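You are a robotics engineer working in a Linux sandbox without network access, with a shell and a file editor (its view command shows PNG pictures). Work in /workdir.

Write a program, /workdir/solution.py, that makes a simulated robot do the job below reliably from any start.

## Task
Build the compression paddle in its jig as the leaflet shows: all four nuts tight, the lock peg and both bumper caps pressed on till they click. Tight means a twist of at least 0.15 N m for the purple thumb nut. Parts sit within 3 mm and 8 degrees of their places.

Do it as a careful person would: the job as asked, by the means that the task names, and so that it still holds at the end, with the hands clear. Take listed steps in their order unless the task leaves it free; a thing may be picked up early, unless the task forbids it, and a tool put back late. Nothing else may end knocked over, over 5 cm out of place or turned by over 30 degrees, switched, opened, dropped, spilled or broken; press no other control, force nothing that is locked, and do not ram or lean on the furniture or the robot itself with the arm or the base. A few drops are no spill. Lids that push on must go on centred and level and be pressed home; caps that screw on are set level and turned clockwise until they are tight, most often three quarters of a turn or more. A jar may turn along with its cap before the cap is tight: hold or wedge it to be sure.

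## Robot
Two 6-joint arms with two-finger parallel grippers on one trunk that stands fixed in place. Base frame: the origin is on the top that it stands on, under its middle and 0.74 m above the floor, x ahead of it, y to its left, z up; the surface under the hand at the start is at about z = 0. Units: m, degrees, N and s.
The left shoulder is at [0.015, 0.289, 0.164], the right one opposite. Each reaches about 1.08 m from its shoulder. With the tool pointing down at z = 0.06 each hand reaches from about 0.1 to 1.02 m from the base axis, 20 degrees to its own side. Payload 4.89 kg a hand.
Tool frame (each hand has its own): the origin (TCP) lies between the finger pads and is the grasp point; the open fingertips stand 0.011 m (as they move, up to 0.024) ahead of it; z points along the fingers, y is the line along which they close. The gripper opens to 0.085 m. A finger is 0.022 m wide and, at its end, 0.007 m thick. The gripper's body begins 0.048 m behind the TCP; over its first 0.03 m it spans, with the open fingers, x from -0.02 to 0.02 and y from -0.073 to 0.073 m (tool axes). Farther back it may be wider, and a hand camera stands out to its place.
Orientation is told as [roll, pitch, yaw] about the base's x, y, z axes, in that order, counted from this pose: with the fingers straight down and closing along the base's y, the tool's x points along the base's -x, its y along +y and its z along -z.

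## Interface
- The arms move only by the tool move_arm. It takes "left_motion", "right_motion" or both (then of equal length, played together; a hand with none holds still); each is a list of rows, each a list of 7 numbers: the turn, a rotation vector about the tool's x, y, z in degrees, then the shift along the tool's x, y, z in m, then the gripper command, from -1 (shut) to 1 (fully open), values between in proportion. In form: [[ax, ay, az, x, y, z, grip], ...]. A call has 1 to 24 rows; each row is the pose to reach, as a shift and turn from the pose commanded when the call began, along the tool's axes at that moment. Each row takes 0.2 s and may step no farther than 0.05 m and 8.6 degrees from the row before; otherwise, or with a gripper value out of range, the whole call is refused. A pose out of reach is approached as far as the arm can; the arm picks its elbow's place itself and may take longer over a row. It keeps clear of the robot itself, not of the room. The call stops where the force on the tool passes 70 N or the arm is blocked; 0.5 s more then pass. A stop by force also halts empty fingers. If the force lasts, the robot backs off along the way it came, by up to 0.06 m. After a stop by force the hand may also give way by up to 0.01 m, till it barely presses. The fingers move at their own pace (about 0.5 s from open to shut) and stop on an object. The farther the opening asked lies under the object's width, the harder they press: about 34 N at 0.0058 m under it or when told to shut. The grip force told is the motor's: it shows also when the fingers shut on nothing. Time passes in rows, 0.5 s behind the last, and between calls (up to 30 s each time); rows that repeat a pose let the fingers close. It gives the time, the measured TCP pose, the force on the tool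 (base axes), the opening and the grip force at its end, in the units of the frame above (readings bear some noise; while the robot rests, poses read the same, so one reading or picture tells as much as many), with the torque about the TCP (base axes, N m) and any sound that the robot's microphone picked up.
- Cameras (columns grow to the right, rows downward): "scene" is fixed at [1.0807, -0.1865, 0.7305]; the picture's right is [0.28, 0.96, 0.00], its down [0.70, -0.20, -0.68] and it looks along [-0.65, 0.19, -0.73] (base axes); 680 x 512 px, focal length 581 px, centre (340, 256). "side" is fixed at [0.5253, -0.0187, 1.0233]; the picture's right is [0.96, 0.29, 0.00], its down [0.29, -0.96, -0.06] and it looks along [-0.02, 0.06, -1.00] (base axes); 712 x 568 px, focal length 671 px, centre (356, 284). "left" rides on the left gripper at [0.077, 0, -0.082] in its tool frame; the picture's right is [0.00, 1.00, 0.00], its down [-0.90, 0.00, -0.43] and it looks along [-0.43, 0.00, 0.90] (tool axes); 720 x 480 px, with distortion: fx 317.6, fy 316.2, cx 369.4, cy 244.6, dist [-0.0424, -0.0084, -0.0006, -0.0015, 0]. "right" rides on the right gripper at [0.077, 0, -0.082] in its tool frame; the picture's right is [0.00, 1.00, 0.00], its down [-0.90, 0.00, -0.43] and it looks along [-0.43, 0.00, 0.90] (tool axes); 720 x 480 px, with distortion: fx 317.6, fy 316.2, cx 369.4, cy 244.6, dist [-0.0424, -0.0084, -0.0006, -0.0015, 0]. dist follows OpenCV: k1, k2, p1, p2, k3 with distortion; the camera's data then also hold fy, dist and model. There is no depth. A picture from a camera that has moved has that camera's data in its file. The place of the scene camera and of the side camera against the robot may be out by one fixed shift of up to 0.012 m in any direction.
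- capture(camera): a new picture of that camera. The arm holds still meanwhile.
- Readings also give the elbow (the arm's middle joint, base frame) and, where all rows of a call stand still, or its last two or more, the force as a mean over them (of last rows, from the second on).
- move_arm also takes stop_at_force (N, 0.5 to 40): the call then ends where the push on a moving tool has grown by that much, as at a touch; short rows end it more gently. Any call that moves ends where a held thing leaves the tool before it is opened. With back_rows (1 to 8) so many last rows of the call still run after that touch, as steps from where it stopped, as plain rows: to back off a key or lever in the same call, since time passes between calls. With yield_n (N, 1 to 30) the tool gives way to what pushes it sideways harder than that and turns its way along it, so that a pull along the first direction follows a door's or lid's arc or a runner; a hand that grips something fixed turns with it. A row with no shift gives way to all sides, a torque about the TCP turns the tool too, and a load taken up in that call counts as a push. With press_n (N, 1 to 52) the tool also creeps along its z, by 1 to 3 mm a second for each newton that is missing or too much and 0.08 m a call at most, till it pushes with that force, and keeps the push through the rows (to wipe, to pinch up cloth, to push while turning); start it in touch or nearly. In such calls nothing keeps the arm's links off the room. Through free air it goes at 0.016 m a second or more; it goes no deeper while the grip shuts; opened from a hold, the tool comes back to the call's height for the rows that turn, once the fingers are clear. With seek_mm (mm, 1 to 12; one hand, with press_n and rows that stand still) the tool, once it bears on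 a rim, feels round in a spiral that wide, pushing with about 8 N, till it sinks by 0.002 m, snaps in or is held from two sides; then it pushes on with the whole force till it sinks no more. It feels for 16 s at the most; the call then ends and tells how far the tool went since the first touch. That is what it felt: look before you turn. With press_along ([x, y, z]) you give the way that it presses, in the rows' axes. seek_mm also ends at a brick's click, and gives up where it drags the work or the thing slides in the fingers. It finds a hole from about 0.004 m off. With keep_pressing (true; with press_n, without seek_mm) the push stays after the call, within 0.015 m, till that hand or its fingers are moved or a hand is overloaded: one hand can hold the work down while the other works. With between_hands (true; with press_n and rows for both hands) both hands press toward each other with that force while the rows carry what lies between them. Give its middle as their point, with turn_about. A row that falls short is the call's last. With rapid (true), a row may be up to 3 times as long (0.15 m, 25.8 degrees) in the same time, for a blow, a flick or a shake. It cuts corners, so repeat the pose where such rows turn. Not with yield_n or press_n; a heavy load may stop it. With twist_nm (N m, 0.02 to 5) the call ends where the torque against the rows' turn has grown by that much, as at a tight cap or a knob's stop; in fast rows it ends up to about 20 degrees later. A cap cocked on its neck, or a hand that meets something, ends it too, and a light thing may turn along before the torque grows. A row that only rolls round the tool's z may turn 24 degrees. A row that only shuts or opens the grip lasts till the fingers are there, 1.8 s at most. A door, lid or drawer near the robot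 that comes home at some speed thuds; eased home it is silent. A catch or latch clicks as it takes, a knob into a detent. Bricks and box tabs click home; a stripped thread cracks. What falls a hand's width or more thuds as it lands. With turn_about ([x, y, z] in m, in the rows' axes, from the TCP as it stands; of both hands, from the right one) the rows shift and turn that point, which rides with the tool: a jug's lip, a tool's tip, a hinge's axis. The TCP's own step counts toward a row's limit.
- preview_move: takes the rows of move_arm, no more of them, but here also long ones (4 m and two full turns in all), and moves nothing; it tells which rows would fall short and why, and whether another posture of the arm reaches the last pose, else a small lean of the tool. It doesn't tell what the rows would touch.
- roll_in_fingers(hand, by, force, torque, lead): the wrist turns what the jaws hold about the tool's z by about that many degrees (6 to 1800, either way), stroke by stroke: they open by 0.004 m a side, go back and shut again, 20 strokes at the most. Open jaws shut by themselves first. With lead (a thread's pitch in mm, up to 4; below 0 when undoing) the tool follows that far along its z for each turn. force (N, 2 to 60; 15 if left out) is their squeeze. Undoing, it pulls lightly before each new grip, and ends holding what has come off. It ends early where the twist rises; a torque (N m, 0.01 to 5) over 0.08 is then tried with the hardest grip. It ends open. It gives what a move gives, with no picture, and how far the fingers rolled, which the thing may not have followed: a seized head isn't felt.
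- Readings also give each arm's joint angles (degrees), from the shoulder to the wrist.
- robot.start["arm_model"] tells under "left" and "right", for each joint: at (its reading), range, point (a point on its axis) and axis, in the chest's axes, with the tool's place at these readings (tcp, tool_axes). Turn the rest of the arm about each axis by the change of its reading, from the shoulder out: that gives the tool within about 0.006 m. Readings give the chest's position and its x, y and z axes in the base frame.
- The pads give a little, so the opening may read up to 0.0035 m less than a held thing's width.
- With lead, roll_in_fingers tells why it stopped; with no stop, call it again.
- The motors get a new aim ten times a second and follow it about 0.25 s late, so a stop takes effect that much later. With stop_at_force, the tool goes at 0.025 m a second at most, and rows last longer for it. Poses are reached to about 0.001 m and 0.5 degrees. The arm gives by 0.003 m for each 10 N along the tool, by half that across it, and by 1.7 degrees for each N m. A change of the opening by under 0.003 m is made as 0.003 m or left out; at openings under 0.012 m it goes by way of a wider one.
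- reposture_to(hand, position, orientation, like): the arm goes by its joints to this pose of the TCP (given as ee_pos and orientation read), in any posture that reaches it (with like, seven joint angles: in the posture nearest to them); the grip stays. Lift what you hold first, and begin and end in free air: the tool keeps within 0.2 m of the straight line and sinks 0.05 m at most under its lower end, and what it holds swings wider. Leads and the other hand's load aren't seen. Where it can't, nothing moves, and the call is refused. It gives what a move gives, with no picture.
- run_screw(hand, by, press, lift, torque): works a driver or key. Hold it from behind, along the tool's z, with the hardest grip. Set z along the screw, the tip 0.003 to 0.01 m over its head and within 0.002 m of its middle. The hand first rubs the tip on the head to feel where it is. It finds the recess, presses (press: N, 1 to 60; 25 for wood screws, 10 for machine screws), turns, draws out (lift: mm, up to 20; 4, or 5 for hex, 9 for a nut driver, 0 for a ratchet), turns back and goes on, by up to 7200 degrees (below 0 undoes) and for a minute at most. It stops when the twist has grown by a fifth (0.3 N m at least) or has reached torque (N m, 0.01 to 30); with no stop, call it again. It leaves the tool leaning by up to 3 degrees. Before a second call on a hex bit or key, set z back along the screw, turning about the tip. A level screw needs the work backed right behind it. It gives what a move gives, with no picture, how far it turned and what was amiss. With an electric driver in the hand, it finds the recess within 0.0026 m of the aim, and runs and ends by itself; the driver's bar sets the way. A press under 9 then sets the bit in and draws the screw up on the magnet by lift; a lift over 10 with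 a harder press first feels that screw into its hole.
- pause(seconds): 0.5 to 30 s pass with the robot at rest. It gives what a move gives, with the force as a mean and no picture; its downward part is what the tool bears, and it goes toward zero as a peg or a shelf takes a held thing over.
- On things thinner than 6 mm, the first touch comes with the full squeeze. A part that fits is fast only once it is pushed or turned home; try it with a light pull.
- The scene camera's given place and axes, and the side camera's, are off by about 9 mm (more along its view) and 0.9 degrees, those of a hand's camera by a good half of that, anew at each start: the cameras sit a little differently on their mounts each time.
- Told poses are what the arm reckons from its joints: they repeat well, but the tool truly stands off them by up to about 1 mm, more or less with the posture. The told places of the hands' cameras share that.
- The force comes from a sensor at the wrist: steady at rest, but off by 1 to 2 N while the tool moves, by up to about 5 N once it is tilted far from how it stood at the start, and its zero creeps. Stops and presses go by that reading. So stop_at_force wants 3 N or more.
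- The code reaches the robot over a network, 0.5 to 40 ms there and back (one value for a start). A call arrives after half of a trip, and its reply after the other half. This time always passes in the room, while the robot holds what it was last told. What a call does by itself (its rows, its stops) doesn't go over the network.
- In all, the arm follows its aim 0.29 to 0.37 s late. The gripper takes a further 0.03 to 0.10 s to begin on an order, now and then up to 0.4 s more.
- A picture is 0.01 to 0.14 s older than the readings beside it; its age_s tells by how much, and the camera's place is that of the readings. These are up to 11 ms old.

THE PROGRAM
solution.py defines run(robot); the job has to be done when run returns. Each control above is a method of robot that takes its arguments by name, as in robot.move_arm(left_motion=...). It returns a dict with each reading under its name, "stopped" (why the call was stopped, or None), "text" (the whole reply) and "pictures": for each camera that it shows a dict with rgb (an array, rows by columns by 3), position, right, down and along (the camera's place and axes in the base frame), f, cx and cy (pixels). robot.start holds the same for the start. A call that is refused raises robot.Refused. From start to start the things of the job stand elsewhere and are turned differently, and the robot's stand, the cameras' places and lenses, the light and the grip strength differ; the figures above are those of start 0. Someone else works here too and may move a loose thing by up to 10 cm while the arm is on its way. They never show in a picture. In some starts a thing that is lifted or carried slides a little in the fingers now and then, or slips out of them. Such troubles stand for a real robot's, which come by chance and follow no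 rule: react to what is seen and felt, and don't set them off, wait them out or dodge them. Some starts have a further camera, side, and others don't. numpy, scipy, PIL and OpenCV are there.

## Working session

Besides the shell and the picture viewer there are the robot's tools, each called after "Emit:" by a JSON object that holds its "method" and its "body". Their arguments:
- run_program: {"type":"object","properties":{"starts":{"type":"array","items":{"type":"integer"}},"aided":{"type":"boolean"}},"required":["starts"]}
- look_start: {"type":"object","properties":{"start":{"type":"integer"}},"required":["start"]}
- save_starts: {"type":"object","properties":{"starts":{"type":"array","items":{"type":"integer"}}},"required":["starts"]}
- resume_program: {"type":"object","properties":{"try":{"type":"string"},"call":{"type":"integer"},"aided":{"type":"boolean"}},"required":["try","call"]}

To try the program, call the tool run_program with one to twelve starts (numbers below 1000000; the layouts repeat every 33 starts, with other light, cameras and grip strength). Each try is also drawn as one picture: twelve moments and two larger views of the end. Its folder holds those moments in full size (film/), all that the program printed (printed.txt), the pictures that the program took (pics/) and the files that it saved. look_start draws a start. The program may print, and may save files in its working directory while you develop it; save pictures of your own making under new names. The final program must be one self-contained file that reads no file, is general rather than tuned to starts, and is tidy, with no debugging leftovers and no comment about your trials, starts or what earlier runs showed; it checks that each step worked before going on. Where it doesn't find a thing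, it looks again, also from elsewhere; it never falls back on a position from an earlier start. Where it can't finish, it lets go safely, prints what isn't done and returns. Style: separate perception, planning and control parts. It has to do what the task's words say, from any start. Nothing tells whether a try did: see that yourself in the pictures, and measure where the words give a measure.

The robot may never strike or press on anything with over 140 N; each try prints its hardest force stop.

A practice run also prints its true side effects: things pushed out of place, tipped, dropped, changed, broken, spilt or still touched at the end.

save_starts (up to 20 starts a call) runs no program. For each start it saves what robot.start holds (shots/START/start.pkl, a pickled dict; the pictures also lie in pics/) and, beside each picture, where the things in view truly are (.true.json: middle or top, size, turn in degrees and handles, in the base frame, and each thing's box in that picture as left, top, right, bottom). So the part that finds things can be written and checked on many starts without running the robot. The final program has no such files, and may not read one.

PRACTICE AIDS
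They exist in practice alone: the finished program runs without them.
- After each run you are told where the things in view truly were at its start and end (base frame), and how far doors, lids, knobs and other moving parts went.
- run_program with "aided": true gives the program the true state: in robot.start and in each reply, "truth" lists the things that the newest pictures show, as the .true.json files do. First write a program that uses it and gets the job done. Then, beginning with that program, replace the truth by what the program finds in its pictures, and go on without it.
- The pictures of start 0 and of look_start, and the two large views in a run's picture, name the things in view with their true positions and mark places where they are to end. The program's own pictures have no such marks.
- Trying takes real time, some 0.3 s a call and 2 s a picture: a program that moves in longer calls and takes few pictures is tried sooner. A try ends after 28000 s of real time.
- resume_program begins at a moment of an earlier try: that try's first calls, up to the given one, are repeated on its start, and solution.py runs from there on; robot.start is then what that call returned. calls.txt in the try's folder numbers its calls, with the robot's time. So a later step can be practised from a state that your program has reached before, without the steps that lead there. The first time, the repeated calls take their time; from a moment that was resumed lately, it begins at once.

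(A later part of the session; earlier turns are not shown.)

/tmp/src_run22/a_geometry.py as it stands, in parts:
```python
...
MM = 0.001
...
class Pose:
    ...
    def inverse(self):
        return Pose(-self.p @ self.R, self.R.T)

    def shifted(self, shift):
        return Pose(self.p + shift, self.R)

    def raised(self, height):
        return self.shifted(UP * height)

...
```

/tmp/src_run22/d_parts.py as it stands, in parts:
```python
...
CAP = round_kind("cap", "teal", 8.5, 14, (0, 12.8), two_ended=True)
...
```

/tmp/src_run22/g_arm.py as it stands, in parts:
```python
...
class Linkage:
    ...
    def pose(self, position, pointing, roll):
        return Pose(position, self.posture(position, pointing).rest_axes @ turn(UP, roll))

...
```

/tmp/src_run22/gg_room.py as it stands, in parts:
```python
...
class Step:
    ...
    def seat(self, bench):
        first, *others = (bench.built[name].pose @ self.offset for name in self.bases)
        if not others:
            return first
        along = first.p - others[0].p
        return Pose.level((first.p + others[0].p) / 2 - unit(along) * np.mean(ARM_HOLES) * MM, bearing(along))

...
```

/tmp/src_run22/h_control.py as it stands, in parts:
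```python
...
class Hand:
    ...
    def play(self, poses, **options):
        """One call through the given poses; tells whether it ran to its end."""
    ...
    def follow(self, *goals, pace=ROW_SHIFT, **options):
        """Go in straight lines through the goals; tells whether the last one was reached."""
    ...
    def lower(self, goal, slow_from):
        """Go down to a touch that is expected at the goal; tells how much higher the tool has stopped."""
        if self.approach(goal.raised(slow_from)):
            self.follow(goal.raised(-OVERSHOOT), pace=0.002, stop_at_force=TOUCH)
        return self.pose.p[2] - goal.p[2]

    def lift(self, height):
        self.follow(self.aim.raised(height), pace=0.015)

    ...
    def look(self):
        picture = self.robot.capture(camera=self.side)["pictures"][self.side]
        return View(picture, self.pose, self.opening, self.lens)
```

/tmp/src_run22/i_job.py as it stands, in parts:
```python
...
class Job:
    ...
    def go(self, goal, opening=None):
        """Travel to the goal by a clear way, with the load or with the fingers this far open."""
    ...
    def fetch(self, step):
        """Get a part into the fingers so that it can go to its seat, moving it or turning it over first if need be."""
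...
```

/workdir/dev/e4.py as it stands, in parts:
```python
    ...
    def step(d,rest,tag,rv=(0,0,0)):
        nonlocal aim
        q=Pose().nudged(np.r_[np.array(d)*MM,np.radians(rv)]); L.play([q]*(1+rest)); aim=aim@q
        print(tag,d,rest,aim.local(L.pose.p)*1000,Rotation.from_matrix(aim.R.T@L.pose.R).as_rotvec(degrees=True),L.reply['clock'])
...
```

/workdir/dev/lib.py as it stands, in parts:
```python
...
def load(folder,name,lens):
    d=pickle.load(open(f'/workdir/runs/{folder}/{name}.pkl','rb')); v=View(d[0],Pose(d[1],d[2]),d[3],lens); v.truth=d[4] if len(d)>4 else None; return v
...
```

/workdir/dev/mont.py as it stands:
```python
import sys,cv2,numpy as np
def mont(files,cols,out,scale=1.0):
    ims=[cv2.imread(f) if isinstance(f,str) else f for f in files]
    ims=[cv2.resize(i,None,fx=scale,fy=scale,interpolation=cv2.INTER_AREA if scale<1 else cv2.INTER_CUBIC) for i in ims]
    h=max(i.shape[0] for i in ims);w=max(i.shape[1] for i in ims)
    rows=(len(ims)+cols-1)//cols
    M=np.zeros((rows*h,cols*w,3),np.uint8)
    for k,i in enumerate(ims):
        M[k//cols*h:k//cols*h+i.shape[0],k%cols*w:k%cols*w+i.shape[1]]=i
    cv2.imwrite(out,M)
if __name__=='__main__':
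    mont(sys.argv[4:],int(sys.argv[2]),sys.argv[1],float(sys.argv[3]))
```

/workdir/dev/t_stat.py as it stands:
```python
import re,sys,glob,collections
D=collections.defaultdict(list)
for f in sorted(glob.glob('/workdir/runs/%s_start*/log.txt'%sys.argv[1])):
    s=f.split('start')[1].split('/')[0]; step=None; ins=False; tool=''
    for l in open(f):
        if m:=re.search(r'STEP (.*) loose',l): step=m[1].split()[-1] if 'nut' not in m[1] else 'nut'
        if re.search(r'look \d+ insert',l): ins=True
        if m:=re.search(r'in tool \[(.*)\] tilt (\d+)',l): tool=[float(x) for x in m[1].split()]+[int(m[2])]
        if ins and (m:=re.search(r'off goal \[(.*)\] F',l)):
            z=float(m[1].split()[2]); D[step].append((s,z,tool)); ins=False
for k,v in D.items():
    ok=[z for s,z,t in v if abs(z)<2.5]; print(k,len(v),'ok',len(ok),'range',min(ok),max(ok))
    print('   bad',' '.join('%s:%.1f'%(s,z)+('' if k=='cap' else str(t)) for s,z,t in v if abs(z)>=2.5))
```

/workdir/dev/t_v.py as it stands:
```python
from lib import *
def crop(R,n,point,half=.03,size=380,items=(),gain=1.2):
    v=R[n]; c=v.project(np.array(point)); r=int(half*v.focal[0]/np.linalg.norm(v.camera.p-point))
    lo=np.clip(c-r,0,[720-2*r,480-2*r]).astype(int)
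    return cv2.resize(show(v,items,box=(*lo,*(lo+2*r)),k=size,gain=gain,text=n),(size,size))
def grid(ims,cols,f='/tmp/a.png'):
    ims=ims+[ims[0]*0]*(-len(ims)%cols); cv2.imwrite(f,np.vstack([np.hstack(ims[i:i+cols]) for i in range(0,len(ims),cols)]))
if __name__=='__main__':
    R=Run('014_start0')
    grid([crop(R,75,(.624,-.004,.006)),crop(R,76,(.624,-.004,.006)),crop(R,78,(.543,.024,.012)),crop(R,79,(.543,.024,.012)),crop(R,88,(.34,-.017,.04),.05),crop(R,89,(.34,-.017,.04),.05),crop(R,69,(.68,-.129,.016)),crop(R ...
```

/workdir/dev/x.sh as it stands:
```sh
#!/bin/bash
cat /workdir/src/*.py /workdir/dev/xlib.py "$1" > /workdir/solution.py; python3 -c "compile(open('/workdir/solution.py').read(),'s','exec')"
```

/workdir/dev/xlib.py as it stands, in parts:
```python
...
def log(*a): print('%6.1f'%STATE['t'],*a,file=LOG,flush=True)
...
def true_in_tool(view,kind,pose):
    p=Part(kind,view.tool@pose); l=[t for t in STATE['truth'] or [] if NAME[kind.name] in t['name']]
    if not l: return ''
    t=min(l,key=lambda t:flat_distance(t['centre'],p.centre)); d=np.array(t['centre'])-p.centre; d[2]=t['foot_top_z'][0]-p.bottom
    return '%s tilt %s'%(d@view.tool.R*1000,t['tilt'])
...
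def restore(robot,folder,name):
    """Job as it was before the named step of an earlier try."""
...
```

```bash
cd /workdir; grep -n -A200 "STEP left cap" runs/022_start8/log.txt | grep -v "look\|sharpen\|recognised" | cut -c1-210 | head -90; python3 dev/t_stat.py 022 2>/dev/null | cut -c1-200 | tail -30
```

```text
290:1169.2 STEP left cap loose 3 call 286
296-1175.7  pick cap [652.2 -96.   11. ] t0 q0.79 | true-est [0.8 0. ] z0.0 tilt 0 yaw225 tilt0 h3.0 s0.0 open29 tip0 roll104
297-1183.1  held w15.2 g19
299-1185.6   jig share 0.98 n61 in tool [ 1.1  0.2 -0.4] tilt 0
300-1185.6   refit left arm d [ 0.1  0.1 -0. ] -0.0 deg share 0.96 n401  true-est [ 0.5 -1. ] z0.0 tilt 0
301-1189.6    ~ left [449.4  26.4  83.1] F [ 1.  -1.3 -0.1] M [10. 21.  1.] w16.8 g21 stopped in row 6 (left hand): TOUCH
302-1189.6   lowered, off goal [-0.2 -0.6  4.9] F [ 1.  -1.3 -0.1]
304-1191.8   jig share 1.00 n62 in tool [ 1.1  0.9 -0.7] tilt 1
305-1191.8   refit left arm d [ 0.1 -0.  -0. ] -0.0 deg share 0.95 n443  true-est [ 1.5 -0.9] z0.0 tilt 0
306-1195.1    ~ left [449.5  26.9  83.4] F [ 1.1 -1.7  0.7] M [10. 20. -1.] w16.8 g21 stopped in row 6 (left hand): TOUCH
307-1195.1   lowered, off goal [-0.2 -0.1  5.2] F [ 1.1 -1.7  0.7]
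309-1197.3   jig share 1.00 n61 in tool [ 1.   1.2 -0.2] tilt 1
310-1197.3   refit left arm d [-0. -0. -0.] 0.0 deg share 0.97 n445  true-est [ 1.5 -0.9] z0.0 tilt 0
311-1200.7    ~ left [450.1  26.7  83.8] F [ 1.3 -1.3  0.9] M [ 9. 30.  0.] w16.8 g21 stopped in row 6 (left hand): TOUCH
312-1200.7   lowered, off goal [ 0.5 -0.3  5.6] F [ 1.3 -1.3  0.9]
313-1201.7 PRINT left cap: the part does not go in
314-1201.7  set_down at [496.8  62.8   0. ] tilt 0
315-1208.4    ~ left [496.7  63.3  26.8] F [ 0.8 -1.3  1.3] M [16. 10. -1.] w16.8 g20 stopped in row 5 (left hand): TOUCH
316-1208.4   lowered, off goal [-0.1  0.5 -0.2] F [ 0.8 -1.3  1.3]
322-1217.6  pick cap [497.   64.2   7. ] t0 q0.92 | true-est [ 1.  -0.2] z0.0 tilt 0 yaw225 tilt0 h3.0 s0.0 open29 tip0 roll110
323-1224.9  held w15.2 g18
325-1227.7   jig share 1.00 n61 in tool [ 0.3  0.4 -0.5] tilt 0
326-1227.7   refit left arm d [-0.   0.1 -0. ] -0.0 deg share 0.85 n350  true-est [ 1.5 -1. ] z0.0 tilt 0
327-1231.1    ~ left [449.6  26.2  82.1] F [ 1.2 -2.  -1.1] M [12. 24. -1.] w16.8 g24 stopped in row 7 (left hand): TOUCH
328-1231.1   lowered, off goal [-0.  -0.9  3.9] F [ 1.2 -2.  -1.1]
330-1233.3   jig share 1.00 n62 in tool [ 0.6  0.8 -0.1] tilt 0
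331-1233.3   refit left arm d [ 0. -0. -0.] 0.0 deg share 0.85 n398  true-est [ 1.5 -1. ] z0.0 tilt 0
332-1236.8    ~ left [449.8  27.1  83.3] F [ 1.8 -1.8  0. ] M [ 0. 31. -1.] w16.8 g24 stopped in row 7 (left hand): TOUCH
333-1236.8   lowered, off goal [0.2 0.  5.1] F [ 1.8 -1.8  0. ]
335-1239.0   jig share 0.98 n62 in tool [ 0.7  0.5 -0.6] tilt 0
336-1239.0   refit left arm d [-0. -0. -0.] -0.0 deg share 0.94 n438  true-est [ 1.5 -0.9] z0.0 tilt 0
337-1242.4    ~ left [449.7  26.8  83.4] F [ 2.3 -1.3  1. ] M [ 6. 28.  0.] w16.8 g23 stopped in row 7 (left hand): TOUCH
338-1242.4   lowered, off goal [ 0.  -0.2  5.2] F [ 2.3 -1.3  1. ]
339-1243.5 PRINT left cap: the part does not go in
340-1243.5  set_down at [484.8  74.8   0. ] tilt 0
341-1250.2    ~ left [484.7  75.   26.5] F [ 1.9 -0.1  1. ] M [ 2. 24. -1.] w16.8 g23 stopped in row 6 (left hand): TOUCH
342-1250.2   lowered, off goal [-0.1  0.2 -0.5] F [ 1.9 -0.1  1. ]
348-1263.6  pick cap [484.5  75.    7. ] t0 q0.95 | true-est [1.5 0. ] z0.0 tilt 0 yaw225 tilt0 h3.0 s0.0 open29 tip0 roll110
349-1271.0  held w15.2 g19
351-1273.7   jig share 1.00 n61 in tool [ 0.4  0.8 -0.1] tilt 1
352-1273.7   refit left arm d [-0.  0. -0.] -0.0 deg share 0.96 n395  true-est [ 1.5 -1. ] z0.0 tilt 0
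353-1277.0    ~ left [450.1  26.6  83. ] F [ 0.9 -0.9  0.8] M [-2. 21.  0.] w16.8 g23 stopped in row 6 (left hand): TOUCH
354-1277.0   lowered, off goal [ 0.5 -0.4  4.8] F [ 0.9 -0.9  0.8]
356-1279.2   jig share 1.00 n62 in tool [ 0.4  1.  -0. ] tilt 0
357-1279.2   refit left arm d [ 0.1 -0.  -0. ] 0.0 deg share 0.94 n434  true-est [ 1.5 -1. ] z0.0 tilt 0
358-1282.6    ~ left [449.8  26.5  83. ] F [ 0.9 -1.9  1. ] M [13. 12.  0.] w16.8 g23 stopped in row 7 (left hand): TOUCH
359-1282.6   lowered, off goal [ 0.2 -0.6  4.8] F [ 0.9 -1.9  1. ]
361-1284.8   jig share 1.00 n62 in tool [0.1 0.8 0.2] tilt 0
362-1284.8   refit left arm d [ 0. -0. -0.] -0.0 deg share 0.96 n447  true-est [ 1.5 -0.9] z0.0 tilt 0
363-1287.9    ~ left [449.7  28.5  84.5] F [ 1.4 -0.7  1. ] M [14. 24. -1.] w16.8 g23 stopped in row 5 (left hand): TOUCH
364-1287.9   lowered, off goal [0.  1.5 6.3] F [ 1.4 -0.7  1. ]
365-1289.0 PRINT left cap: the part does not go in
366-1289.0  set_down at [484.8  74.8   0. ] tilt 0
367-1295.6    ~ left [484.6  74.5  26.5] F [ 2.  -1.3  0.8] M [19. 27.  1.] w16.8 g23 stopped in row 5 (left hand): TOUCH
368-1295.6   lowered, off goal [-0.2 -0.3 -0.5] F [ 2.  -1.3  0.8]
374-1304.9  pick cap [ 690.2 -222.8    7. ] t0 q0.92 | true-est [ 0.8 -0.2] z0.0 tilt 0 yaw210 tilt0 h3.0 s5.0 open29 tip0 roll113
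375-1313.5  held w15.2 g20
376-1313.5  set_down at [ 628.8 -141.2    4. ] tilt 0
377-1319.1    ~ left [ 624.8 -143.6   30.8] F [ 2.2 -1.  -0.1] M [17. 27.  0.] w15.2 g21 stopped in row 6 (left hand): TOUCH
378-1319.1   lowered, off goal [ 0.4  0.1 -0.2] F [ 2.2 -1.  -0.1]
384-1328.5  pick cap [ 628.6 -141.4   11. ] t0 q0.76 | true-est [ 0.4 -0.6] z0.0 tilt 0 yaw210 tilt0 h3.0 s0.0 open29 tip0 roll115
385-1336.5  held w15.2 g20
387-1339.2   jig share 0.92 n56 in tool [0.5 0.7 0.3] tilt 0
388-1339.2   refit left arm d [-0.1  0.  -0. ] -0.0 deg share 0.87 n340  true-est [ 1.6 -1. ] z0.0 tilt 0
389-1342.4    ~ left [449.8  26.9  84.2] F [ 1.4 -2.3  0.5] M [19. 26.  0.] w16.8 g24 stopped in row 5 (left hand): TOUCH
390-1342.4   lowered, off goal [ 0.2 -0.2  6. ] F [ 1.4 -2.3  0.5]
392-1344.5   jig share 0.93 n57 in tool [0.1 0.3 0.5] tilt 0
393-1344.5   refit left arm d [-0. -0. -0.] 0.0 deg share 0.83 n330  true-est [ 1.6 -1. ] z0.0 tilt 0
394-1347.8    ~ left [449.7  26.6  83.6] F [ 2.2 -0.3  0.7] M [ 2. 36.  0.] w16.8 g24 stopped in row 6 (left hand): TOUCH
395-1347.8   lowered, off goal [ 0.2 -0.5  5.4] F [ 2.2 -0.3  0.7]
397-1350.0   jig share 0.93 n57 in tool [ 1.   1.  -0.2] tilt 0
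398-1350.0   refit left arm d [ 0.  0. -0.] -0.0 deg share 0.87 n340  true-est [ 1.5 -1. ] z0.0 tilt 0
399-1353.1    ~ left [449.   28.3  85.3] F [ 1.4 -0.8  0.9] M [13. 22.  0.] w16.8 g24 stopped in row 5 (left hand): TOUCH
400-1353.1   lowered, off goal [-0.6  1.2  7.1] F [ 1.4 -0.8  0.9]
401-1354.2 PRINT left cap: the part does not go in
402-1354.2  set_down at [520.8  38.8   0. ] tilt 0
403-1361.0    ~ left [520.3  38.6  27.2] F [ 2.3 -0.7  1.1] M [ 9. 28.  0.] w16.8 g24 stopped in row 6 (left hand): TOUCH
404-1361.0   lowered, off goal [-0.5 -0.2  0.2] F [ 2.3 -0.7  1.1]
410-1370.2  pick cap [520.7  39.1   7. ] t0 q0.96 | true-est [ 1.3 -0.1] z-0.0 tilt 0 yaw210 tilt0 h3.0 s0.0 open29 tip0 roll123
411-1378.3  held w15.2 g19
413-1381.1   jig share 0.94 n61 in tool [ 0.1  1.  -0.5] tilt 1
414-1381.1   refit left arm d [ 0. -0. -0.] -0.0 deg share 0.94 n365  true-est [ 1.5 -1. ] z0.0 tilt 0
415-1384.4    ~ left [449.8  27.   83. ] F [ 0.9 -0.8  0.6] M [ 2. 17.  1.] w16.8 g24 stopped in row 6 (left hand): TOUCH
416-1384.4   lowered, off goal [ 0.2 -0.1  4.8] F [ 0.9 -0.8  0.6]
418-1386.6   jig share 0.95 n59 in tool [0.2 0.5 0.1] tilt 1
419-1386.6   refit left arm d [-0. -0. -0.] 0.0 deg share 0.89 n350  true-est [ 1.6 -1. ] z0.0 tilt 0
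420-1390.0    ~ left [449.5  26.7  83. ] F [ 1.5 -1.3  1. ] M [ 4. 25.  2.] w16.8 g24 stopped in row 7 (left hand): TOUCH
421-1390.0   lowered, off goal [-0.1 -0.4  4.8] F [ 1.5 -1.3  1. ]
423-1392.2   jig share 0.92 n57 in tool [ 0.8  0.9 -0.3] tilt 0
424-1392.2   refit left arm d [-0.  0. -0.] 0.0 deg share 0.88 n346  true-est [ 1.6 -1. ] z0.0 tilt 0
cup 15 ok 12 range -0.5 0.8
   bad 2:10.5[0.0, 0.8, 3.3, 0] 2:10.5[0.2, 0.2, 3.2, 0] 2:10.3[0.0, 0.2, 2.2, 0]
block 17 ok 12 range -0.1 1.0
   bad 17:6.6[0.3, -0.4, -0.9, 0] 19:6.9[-0.2, -0.1, -0.2, 0] 2:3.7[-0.5, 0.6, 3.2, 0] 2:3.9[-0.7, -0.2, 3.8, 0] 2:3.7[-0.6, -0.2, 3.5, 0]
arm 30 ok 24 range -0.6 1.0
   bad 12:2.9[-0.3, -0.1, 3.5, 0] 12:4.2[-0.2, -0.4, 3.8, 0] 12:4.1[-0.2, -0.3, 4.9, 1] 2:2.6[0.1, 0.2, 2.9, 0] 2:2.9[0.1, 0.6, 2.1, 0] 2:2.7[0.4, 1.0, 2.6, 0]
nut 51 ok 48 range -1.8 0.9
   bad 16:-3.1[-0.2, 0.1, -3.0, 0] 16:5.8[-0.4, 0.1, -2.1, 2] 16:-2.7[-0.7, -0.1, -1.2, 6]
pin 25 ok 24 range -0.5 0.5
   bad 12:9.5[0.2, 0.2, -0.2, 180]
peg 12 ok 12 range -1.7 0.4
   bad 
cap 103 ok 24 range -0.2 1.0
   bad 10:4.4 10:3.6 10:5.2 10:5.5 10:5.5 10:5.8 10:5.3 10:5.0 10:5.4 10:5.3 10:5.9 10:5.6 10:5.0 10:5.2 10:4.9 10:4.5 10:5.3 10:5.6 10:6.8 10:5.5 10:5.4 10:4.8 10:4.9 14:5.2 14:6.5 15:4.8 16:4.5 16:5
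```

```bash
cd /workdir; cat dev/t_round.py; cat dev/lib.py; ls runs | tr '\n' ' '; df -h /workdir | tail -1
```

```text
from t_v import *
import re,collections
D=collections.defaultdict(list); K={k.name:k for k in PARTS}
for f in sorted(glob.glob('/workdir/runs/%s_start*/log.txt'%sys.argv[1])):
    run=f.split('/')[-2]; R=Run(run)
    for l in open(f):
        if m:=re.search(r'STEP (.*) loose',l): step=m[1]; B=R.bench(step)
        if m:=re.search(r'look (\d+) (\S*)',l): n=int(m[1])
        if m:=re.search(r'recognised (?:NONE for )?(%s) \[(.*?)\].*true-est \[(.*?)\].*tilt (\d+)'%sys.argv[2],l):
            c=np.array(m[2].split(),float)/1000; d=np.array(m[3].split(),float)/1000
            if np.linalg.norm(d)>.01: continue
            kind=K[m[1]]; v=R[n]; blob=Blob(v,kind,np.r_[c[:2],.016]); fits=attitudes(blob,B.floor(c)); o=[round(x.share,2) for x in fits]
            e=[round(fit_resting(Part(kind,x.pose),[v],(4,3,2),B.screens).share,2) for x in fits] if kind is not PEG else []
            t=int(m[4]); i=1 if 45<t<135 else 2 if t>135 and kind is PEG else 0
            D[kind.name,i].append((o[i],max(o[:i]+o[i+1:]),e[i] if e else 0,max(e[:i]+e[i+1:]) if e else 0,run[9:]+':%d'%n))
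for k,v in D.items():
    a=np.array([x[:4] for x in v]); print(k,len(v),'overlap true min/med',a[:,0].min(),np.median(a[:,0]),'wrong max',a[:,1].max(),'margin min %.2f'%(a[:,0]-a[:,1]).min(),'| edge min/med',a[:,2].min(),np.median(a[:,2]),'wrong max',a[:,3].max(),'margin min %.2f'%(a[:,2]-a[:,3]).min())
    print('    ',[tuple(map(str,x)) for x in sorted(v,key=lambda x:x[2] or x[0])[:3]])
import glob,pickle,sys
PIXEL_ORIGIN=0.0
for f in sorted(glob.glob('/workdir/src/*.py')):
    exec(compile(open(f).read(),f,'exec'))
sys.path.insert(0,'/workdir/dev')
from mont import mont
np.set_printoptions(precision=2,suppress=True,linewidth=200)
def cam_tool(pic):
    R=np.c_[pic['right'],pic['down'],pic['along']]; U,_,V=np.linalg.svd(R)
    return Pose(pic['position'],U@V)@nominal_mount().inverse()
def draw(view,items,box=None,k=4,gain=1.2,ms=None,pad=15):
    pts=[]
    for shape,pose in items:
        e,_=shape.visible_edges(pose.local(view.camera.p)); pts.append(view.project(pose.at(e.point)))
    pts=np.concatenate(pts)
    H,W=view.raw.shape[:2]
    if box is None:
        lo=np.clip(pts.min(0)-pad,0,[W-9,H-9]).astype(int); hi=np.clip(pts.max(0)+pad,lo+8,[W,H]).astype(int)
    else: lo,hi=np.array(box[:2]),np.array(box[2:])
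    if k>20: k=k/max(hi-lo)
    im=np.clip(view.rgb[lo[1]:hi[1],lo[0]:hi[0],::-1]*gain,0,255).astype(np.uint8)
    im=cv2.resize(im,None,fx=k,fy=k,interpolation=cv2.INTER_CUBIC)
    for p in pts: cv2.circle(im,tuple(np.round(((p-lo+0.5)*k-0.5)*16).astype(int).tolist()),14,(0,255,0),-1,cv2.LINE_AA,4)
    if ms is not None:
        for p in ms.pixels: cv2.circle(im,tuple(np.round(((p-lo+0.5)*k-0.5)*16).astype(int).tolist()),14,(0,0,255),-1,cv2.LINE_AA,4)
    return im
def load(folder,name,lens):
    d=pickle.load(open(f'/workdir/runs/{folder}/{name}.pkl','rb')); v=View(d[0],Pose(d[1],d[2]),d[3],lens); v.truth=d[4] if len(d)>4 else None; return v
def quick_balance(views):
    px=np.concatenate([v.raw[::6,::6].reshape(-1,3) for v in views]).astype(float)
    g=(px[:,1]>1.1*px[:,0])&(px[:,1]>1.02*px[:,2])&(px[:,0]>0.65*px[:,1])&(px[:,1]>50)
    views[0].lens.gain=TABLE_RGB/np.median(px[g],0)
def things(views):
    T={}
    for v in views:
        for t in v.truth or []: T.setdefault((t['name'],round(t['centre'][0]*100/2),round(t['centre'][1]*100/2)),t)
    return list(T.values())
class Run:
    def __init__(s,f):
        s.f='/workdir/runs/'+f; s.S=pickle.load(open(s.f+'/shots.pkl','rb')); s.lens=Lens(); s.lens.mount=Pose(*s.S[-1]['mount']); s.lens.gain=s.S[-1]['gain']
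    def __getitem__(s,n):
        d=s.S[n]; pic=dict(d['pic']); pic['rgb']=np.ascontiguousarray(cv2.imread(s.f+'/v%03d.png'%n)[...,::-1]); v=View(pic,Pose(d['p'],d['R']),d['opening'],s.lens); v.truth=d['truth']; v.who=d['who']; v.n=n; return v
    def bench(s,name):
        d=pickle.load(open(s.f+'/state_%s.pkl'%name.replace(' ','_'),'rb')); K={k.name:k for k in list(PARTS)+[JIG]}; B=Bench(); B.leaflet=Pose(*d['leaflet']); B.table=d['table']; B.trays=[Pose(*t) for t in d['trays']]; B.clutter=d['clutter']
        B.loose=[Part(K[k],Pose(p,R),q) for k,p,R,q in d['loose']]; B.built={n:Part(K[k],Pose(p,R)) for n,(k,p,R) in d['built'].items()}; return B
def show(view,items=(),box=None,k=1.0,gain=1.1,text=None,matches=None,pad=20):
    pts=[np.zeros((0,2))]
    for shape,pose in items:
        e,_=edges_in_sight(view,shape,pose,0,()); pts.append(view.project(pose.at(e.point)))
    pts=np.concatenate(pts); H,W=view.raw.shape[:2]
    if box=='auto': lo=np.clip(pts.min(0)-pad,0,[W-9,H-9]).astype(int); hi=np.clip(pts.max(0)+pad,lo+8,[W,H]).astype(int)
    elif box is None: lo,hi=np.array([0,0]),np.array([W,H])
    else: lo,hi=np.array(box[:2]),np.array(box[2:])
    if k>20: k=k/max(hi-lo)
    im=np.clip((view.raw[lo[1]:hi[1],lo[0]:hi[0]]*view.lens.gain)[...,::-1]*gain,0,255).astype(np.uint8)
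    im=cv2.resize(im,None,fx=k,fy=k,interpolation=cv2.INTER_CUBIC if k>=1 else cv2.INTER_AREA)
    for P,c in ((pts,(0,255,0)),(matches.pixels if matches else [],(0,0,255))):
        for p in P: cv2.circle(im,tuple(np.round(((p-lo+0.5)*k-0.5)*16).astype(int).tolist()),12,c,-1,cv2.LINE_AA,4)
    if text: cv2.putText(im,str(text),(3,14),0,.5,(0,255,255))
    return im
003_start0 004_start0 005_start0 006_start0 007_start0 008_start0 009_start0 010_start0 011_start1 011_start13 011_start18 011_start5 012_start0 012_start1 012_start5 013_start0 013_start1 013_start4 013_start5 014_start0 014_start1 014_start5 014_start7 015_start1 015_start5 015_start7 016_start0 017_start0 018_start0 019_start21 019_start7 019_start9 020_start0 021_start0 022_start10 022_start11 022_start12 022_start14 022_start15 022_start16 022_start17 022_start19 022_start2 022_start3 022_start6 022_start8 /dev/vda        252G  4.4G   77G   6% /
```

```bash
cd /workdir; grep -h "PRINT" runs/022_start*/log.txt | sed 's/^ *[0-9.]* //' | sort | uniq -c | sort -rn; for d in runs/022_start*; do echo $d $(tail -1 $d/log.txt | cut -c1-60); done; grep -n -A45 "STEP right nut on the block" runs/022_start16/log.txt | grep -v "look\|sharpen\|recognised" | cut -c1-260
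```

```text
     20 PRINT left cap: the part does not go in
     12 PRINT The paddle is built.
      3 PRINT right cap: the part does not go in
      2 PRINT right arm: the part does not go in
      1 PRINT yellow pin: the part left the fingers
      1 PRINT right nut on the block: the part does not go in
      1 PRINT right arm: the part left the fingers
      1 PRINT left nut on the cup: the fingers missed the part
      1 PRINT cup: the part does not go in
      1 PRINT block: the part does not go in
runs/022_start10 1547.9 PRINT The paddle is built.
runs/022_start11 1262.8 PRINT The paddle is built.
runs/022_start12 1442.2 PRINT The paddle is built.
runs/022_start14 1280.0 PRINT The paddle is built.
runs/022_start15 1287.3 PRINT The paddle is built.
runs/022_start16 1388.7 PRINT The paddle is built.
runs/022_start17 1292.7 PRINT The paddle is built.
runs/022_start19 1331.5 PRINT The paddle is built.
runs/022_start2 1543.5 PRINT The paddle is built.
runs/022_start3 1273.5 PRINT The paddle is built.
runs/022_start6 1326.2 PRINT The paddle is built.
runs/022_start8 1634.7 PRINT The paddle is built.
116: 394.4 STEP right nut on the block loose 9 call 119
122- 402.8  pick nut [296.4 216.9  11. ] t0 q0.77 | true-est [-0.4  0.1] z-0.0 tilt 0 yaw195 tilt0 h3.0 s0.0 open36 tip0 roll150
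123- 412.4  held w22.4 g18
125- 414.9   jig share 0.97 n88 in tool [-0.2  0.1 -3. ] tilt 0
126- 414.9   refit block d [-0.  -0.1 -0. ] -0.1 deg share 1.00 n586  true-est [0.2 0.1] z0.0 tilt 0
127- 418.4    ~ left [270.3  16.2  79.6] F [0.5 1.  0.8] M [-13.   4.   1.] w22.0 g17 stopped in row 6 (left hand): TOUCH
128- 418.4   lowered, off goal [ 0.   0.1 -3.1] F [0.5 1.  0.8]
130- 420.6   jig share 0.96 n87 in tool [-0.4  0.1 -2.1] tilt 2
131- 420.6   refit block d [-0.1  0.1 -0. ] -0.0 deg share 0.78 n458  true-est [-1.8  1. ] z0.0 tilt 4
132- 422.1    ~ left [270.5  15.9  88.5] F [ 0.4 -0.4  1.4] M [7. 9. 2.] w22.0 g17 stopped in row 4 (left hand): TOUCH
133- 422.1   lowered, off goal [ 0.3 -0.4  5.8] F [ 0.4 -0.4  1.4]
135- 424.3   jig share 0.85 n84 in tool [-0.7 -0.1 -1.2] tilt 6
136- 424.3   refit block d [ 0.1  0.1 -0. ] 0.1 deg share 0.73 n428  true-est [-2.8  2.9] z0.0 tilt 4
137- 427.8   lowered, off goal [-0.2  0.  -2.7] F [0.2 1.1 2.8]
138- 428.9 PRINT right nut on the block: the part does not go in
139- 428.9  set_down at [209.5 -33.8   0. ] tilt 0
140- 437.6   lowered, off goal [ 0.3 -0.1 -2. ] F [-0.6  1.7  5.8]
146- 448.5  pick nut [208.9 -34.    7. ] t0 q0.48 | true-est [0.1 0. ] z-0.0 tilt 0 yaw195 tilt0 h3.0 s0.0 open36 tip0 roll109
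147- 456.8  held w22.0 g18
149- 459.6   jig share 0.99 n72 in tool [ 0.7 -0.4 -1.2] tilt 1
150- 459.6   refit block d [-0. -0. -0.] 0.0 deg share 0.72 n421  true-est [-1.8  2. ] z0.0 tilt 4
151- 463.0    ~ left [270.   16.4  80.9] F [0.6 0.9 0.7] M [-16.   2.   4.] w22.0 g18 stopped in row 6 (left hand): TOUCH
152- 463.0   lowered, off goal [-0.2  0.1 -1.8] F [0.6 0.9 0.7]
153- 512.4    ~ left [270.8  16.5  78.3] F [ 1.5  0.7 -0.1] M [-10.  19.   1.] w34.0 g0 fingers rolled: 720.0 strokes: 5
154- 563.2    ~ left [270.7  16.4  76.5] F [1.3 0.4 0.6] M [-6. 20.  2.] w34.0 g0 fingers rolled: 720.0 strokes: 5
155- 613.8    ~ left [270.2  17.   74.3] F [0.5 0.8 1. ] M [-12.   8.   2.] w34.0 g0 fingers rolled: 720.0 strokes: 5
156- 626.2    ~ left [270.3  16.7  74.5] F [0.6 0.2 0.4] M [-6.  9.  2.] w34.0 g0 fingers rolled: 7.0 strokes: 2 stopped: the twist at the wrist rose to the torque asked for
159- 632.8   jig share 0.95 n336 
160- 632.8   refit cup d [ 0.1  0.1 -0. ] -0.3 deg share 0.68 n59  true-est [ 0.3 -0.7] z0.0 tilt 0
161- 632.8   refit block d [ 0.1  0.4 -0. ] 0.1 deg share 0.98 n388  true-est [ 0.1 -0.4] z0.0 tilt 0
```

```bash
cd /workdir; cat > dev/e13.py <<'EOF'

def run(robot):
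  try:
    job=restore(robot,'022_start8','left cap'); step=job.to_do[0]; hand,bench=job.hand,job.bench
    transfer=job.fetch(step)
    tool = step.seat(bench).inverse() @ transfer.goal @ job.load.pose.inverse()
    job.go((step.seat(bench) @ tool).raised(step.entry + 0.015)); hand.look()
    seated=(step.seat(bench) @ tool).raised(step.rest)
    for method in ('seek','press'):
      for off in ((0,0),(0,0),(0.7,0),(-0.7,0),(0,0.7),(0,-0.7),(1.5,0),(0,-1.5),(-1.5,1.5)):
        goal=seated.shifted(np.r_[off,0]*MM)
        hand.follow(goal.raised(0.02))
        ex=hand.lower(goal, step.entry - step.rest + 4 * MM); t0=STATE['t']
        if ex>2.5*MM:
            if method=='seek': hand.play([hand.aim]*2,press_n=9,seek_mm=2.5)
            else: hand.play([hand.aim]*8,press_n=10)
            hand.aim=hand.pose
        v=hand.look()
        arm=[t for t in STATE['truth'] if 'side arm' in t['name']]
        log('RESULT',method,off,'first %.1f'%(ex*1000),'then',(hand.pose.p-seated.p)*1000,'F',hand.force,'dt %.1f'%(STATE['t']-t0),'clicks',hand.clicks,'in tool',true_in_tool(v,CAP,job.load.pose),[a['tilt'] for a in arm])
        if hand.clicks: return
        hand.lift(0.02)
  except Exception: log(traceback.format_exc()); raise
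EOF
dev/x.sh dev/e13.py
```

```text
(no output)
```

Emit:
{"method": "resume_program", "body": {"try": "022_start8", "call": 286, "aided": true}}

```text
start 8: the program ran to its end; ended at 1364 s after 125 calls; force stops 0; side effects: sp bumper is still touched; picture: runs/023_start8/film.png
truly, at the start (base frame, m): black paddle jig middle [0.354, 0.014, 0.018], turned 135.0 degrees; grey carrier block middle [0.476, -0.218, 0.027], turned 132.0 degrees; clear spot cup middle [0.138, 0.135, 0.027], turned 138.0 degrees; silver side arm middle [0.52, -0.159, 0.014], turned -138.0 degrees; red coding pin middle [0.498, 0.092, 0.012], turned -17.0 degrees; silver side arm middle [0.563, -0.12, 0.014], turned -138.0 degrees; yellow coding pin middle [0.595, -0.105, 0.016], turned -173.0 degrees; purple thumb nut middle [0.259, 0.169, 0.011], turned 138.0 degrees; purple thumb nut middle [0.218, 0.308, 0.011], turned -161.0 degrees; purple thumb nut middle [0.305, 0.219, 0.011], turned 138.0 degrees; purple thumb nut middle [0.243, 0.239, 0.011], turned 72.0 degrees; teal bumper cap middle [0.691, -0.223, 0.007], turned -67.0 degrees; teal bumper cap middle [0.653, -0.096, 0.011], turned -153.0 degrees; steel lock peg middle [0.286, 0.262, 0.013], turned -163.0 degrees; paddle arm tray middle [0.549, -0.153, 0.006], turned 132.0 degrees; paddle cup tray middle [0.193, 0.195, 0.006], turned 138.0 degrees
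truly, at the end (base frame, m): black paddle jig middle [0.354, 0.014, 0.018], turned 135.0 degrees; grey carrier block middle [0.313, -0.026, 0.033], turned 135.0 degrees; clear spot cup middle [0.385, 0.044, 0.033], turned -46.0 degrees; silver side arm middle [0.402, -0.022, 0.048], turned 134.0 degrees; red coding pin middle [0.334, -0.046, 0.039], turned 28.0 degrees; silver side arm middle [0.317, 0.062, 0.048], turned 134.0 degrees; yellow coding pin middle [0.292, -0.004, 0.039], turned 112.0 degrees; purple thumb nut middle [0.356, -0.068, 0.057], turned 109.0 degrees; purple thumb nut middle [0.343, 0.086, 0.057], turned 178.0 degrees; purple thumb nut middle [0.271, 0.017, 0.057], turned 89.0 degrees; purple thumb nut middle [0.427, 0.001, 0.057], turned 111.0 degrees; teal bumper cap middle [0.691, -0.223, 0.007], turned -67.0 degrees; teal bumper cap middle [0.45, 0.029, 0.084], turned -158.0 degrees; steel lock peg middle [0.313, -0.026, 0.053], turned 62.0 degrees; paddle arm tray middle [0.549, -0.153, 0.006], turned 132.0 degrees; paddle cup tray middle [0.193, 0.195, 0.006], turned 138.0 degrees
```

```bash
cd /workdir; grep -v "look\|sharpen\|recognised\|lowered\|TOUCH" runs/023_start8/log.txt | cut -c1-330
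```

```text
1176.6  pick cap [652.2 -96.2  11. ] t0 q0.82 | true-est [0.8 0.2] z0.0 tilt 0 yaw225 tilt0 h3.0 s0.0 open29 tip0 roll104
1184.0  held w15.2 g19
1195.5    ~ left [448.6  25.9  78.3] F [ 1.9 -1.9  2.9] M [21. 31.  1.] w16.8 g24 the left tool went since the first touch: [-0.0006, -0.0005, -0.0053] stopped in row 2 (left hand): it sank and bears again, or is held from two sides; the commanded pose is now the measured one
1195.5 RESULT seek (0, 0) first 5.3 then [-0.9 -1.1  0.1] F [ 1.9 -1.9  2.9] dt 4.9 clicks 0 in tool [1.1 0.8 0.3] tilt 5 [0, 0]
1201.3 RESULT seek (0, 0) first 0.3 then [-0.9 -0.8  0.3] F [ 1.8 -2.7  1.8] dt 0.0 clicks 0 in tool [0.9 1.  0.4] tilt 6 [0, 0]
1212.1    ~ left [449.4  25.5  78. ] F [-1.8 -0.6  4.4] M [22. 21. -1.] w16.8 g24 the left tool went since the first touch: [-0.0019, -0.0019, -0.0061] stopped in row 2 (left hand): it sank and bears again, or is held from two sides; the commanded pose is now the measured one
1212.1 RESULT seek (0.7, 0) first 5.7 then [-0.1 -1.5 -0.2] F [-1.8 -0.6  4.4] dt 5.5 clicks 0 in tool [1.3 0.8 0.9] tilt 6 [0, 0]
1224.8    ~ left [448.6  23.5  77.3] F [ 1.5 -0.9  1.4] M [ 9. 21. -2.] w16.8 g23 the left tool went since the first touch: [-0.0004, -0.0026, -0.0003] stopped in row 2 (left hand): it sank and bears again, or is held from two sides; the commanded pose is now the measured one
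1224.8 RESULT seek (-0.7, 0) first 3.5 then [-0.9 -3.5 -0.9] F [ 1.5 -0.9  1.4] dt 7.2 clicks 0 in tool [ 1.8  1.4 -0.8] tilt 0 [0, 0]
1237.3    ~ left [448.   25.2  77.6] F [ 1.4 -1.1  2.7] M [16. 21.  0.] w16.8 g24 the left tool went since the first touch: [-0.0016, -0.0019, -0.0065] stopped in row 2 (left hand): it sank and bears again, or is held from two sides; the commanded pose is now the measured one
1237.3 RESULT seek (0, 0.7) first 6.0 then [-1.5 -1.8 -0.6] F [ 1.4 -1.1  2.7] dt 7.1 clicks 0 in tool [ 2.   0.7 -0.4] tilt 1 [0, 0]
1247.8    ~ left [449.   24.6  77.4] F [ 0.6 -0.9  3.2] M [19. 22.  0.] w16.8 g23 the left tool went since the first touch: [-0.0007, -0.0012, -0.0059] stopped in row 2 (left hand): it sank and bears again, or is held from two sides; the commanded pose is now the measured one
1247.8 RESULT seek (0, -0.7) first 5.3 then [-0.5 -2.4 -0.8] F [ 0.6 -0.9  3.2] dt 5.2 clicks 0 in tool [ 1.6  1.  -0.6] tilt 4 [0, 0]
1259.3    ~ left [449.3  24.1  77.4] F [ 1.5 -0.6  2.8] M [11. 28.  0.] w16.8 g23 the left tool went since the first touch: [-0.0024, -0.0027, -0.006] stopped in row 2 (left hand): it sank and bears again, or is held from two sides; the commanded pose is now the measured one
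1259.3 RESULT seek (1.5, 0) first 5.6 then [-0.2 -2.9 -0.8] F [ 1.5 -0.6  2.8] dt 6.1 clicks 0 in tool [ 1.   1.2 -0.6] tilt 4 [0, 0]
1267.8    ~ left [449.9  24.1  77.3] F [-0.7 -1.1  3.7] M [16. 23. -2.] w16.8 g24 the left tool went since the first touch: [-0.0003, -0.0005, -0.0046] stopped in row 2 (left hand): it sank and bears again, or is held from two sides; the commanded pose is now the measured one
1267.8 RESULT seek (0, -1.5) first 4.3 then [ 0.4 -2.9 -0.9] F [-0.7 -1.1  3.7] dt 3.0 clicks 0 in tool [ 1.4  0.1 -0.7] tilt 4 [0, 0]
1285.4    ~ left [448.2  25.1  77.5] F [ 1.3 -0.5  3. ] M [ 7. 31.  0.] w16.8 g23 the left tool went since the first touch: [-0.0007, -0.0033, -0.0064] stopped in row 2 (left hand): it sank and bears again, or is held from two sides; the commanded pose is now the measured one
1285.4 RESULT seek (-1.5, 1.5) first 5.8 then [-1.3 -1.9 -0.7] F [ 1.3 -0.5  3. ] dt 12.3 clicks 0 in tool [ 0.9  1.1 -0.6] tilt 3 [0, 0]
1293.1 RESULT press (0, 0) first 4.8 then [ 0.2 -0.8  4.2] F [-1.7 -3.3  9.1] dt 2.3 clicks 0 in tool [ 0.8  0.9 -0.7] tilt 4 [0, 0]
1302.0 RESULT press (0, 0) first 3.8 then [-0.4 -1.4 -1.1] F [-0.3 -4.2  9. ] dt 2.3 clicks 0 in tool [0.9 0.3 0.1] tilt 4 [0, 0]
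1310.9 RESULT press (0.7, 0) first 5.0 then [ 1.1 -1.1  3.8] F [-0.5 -2.   9.8] dt 2.3 clicks 0 in tool [ 1.1  0.9 -0. ] tilt 4 [1, 1]
1318.1 RESULT press (-0.7, 0) first -0.4 then [-0.9 -1.2 -0.4] F [ 1.4 -0.8  2.2] dt 0.0 clicks 0 in tool [ 1.1  0.9 -0.2] tilt 4 [0, 0]
1325.8 RESULT press (0, 0.7) first 4.6 then [ 0.  -0.1  4. ] F [-0.3 -3.6  9.7] dt 2.3 clicks 0 in tool [1.2 0.8 0.1] tilt 5 [0, 0]
1334.7 RESULT press (0, -0.7) first 4.1 then [-0.3 -1.7 -1.2] F [ 0.5 -3.4  9.1] dt 2.3 clicks 0 in tool [ 1.8  0.7 -0.1] tilt 4 [0, 0]
1343.6 RESULT press (1.5, 0) first 5.3 then [ 2.3 -0.5  5.1] F [ 0.9  0.1 10.2] dt 2.3 clicks 0 in tool [ 1.1  0.5 -0.7] tilt 4 [0, 0]
1352.4 RESULT press (0, -1.5) first 4.0 then [ 0.2 -2.5 -1.5] F [ 2.  -1.6 10.3] dt 2.2 clicks 0 in tool [ 1.3  0.5 -0.3] tilt 4 [1, 1]
1361.2 RESULT press (-1.5, 1.5) first 5.7 then [-0.9  1.5  5.2] F [ 1.7  0.6 10. ] dt 2.3 clicks 0 in tool [ 1.2  0.6 -0.7] tilt 4 [0, 0]
```

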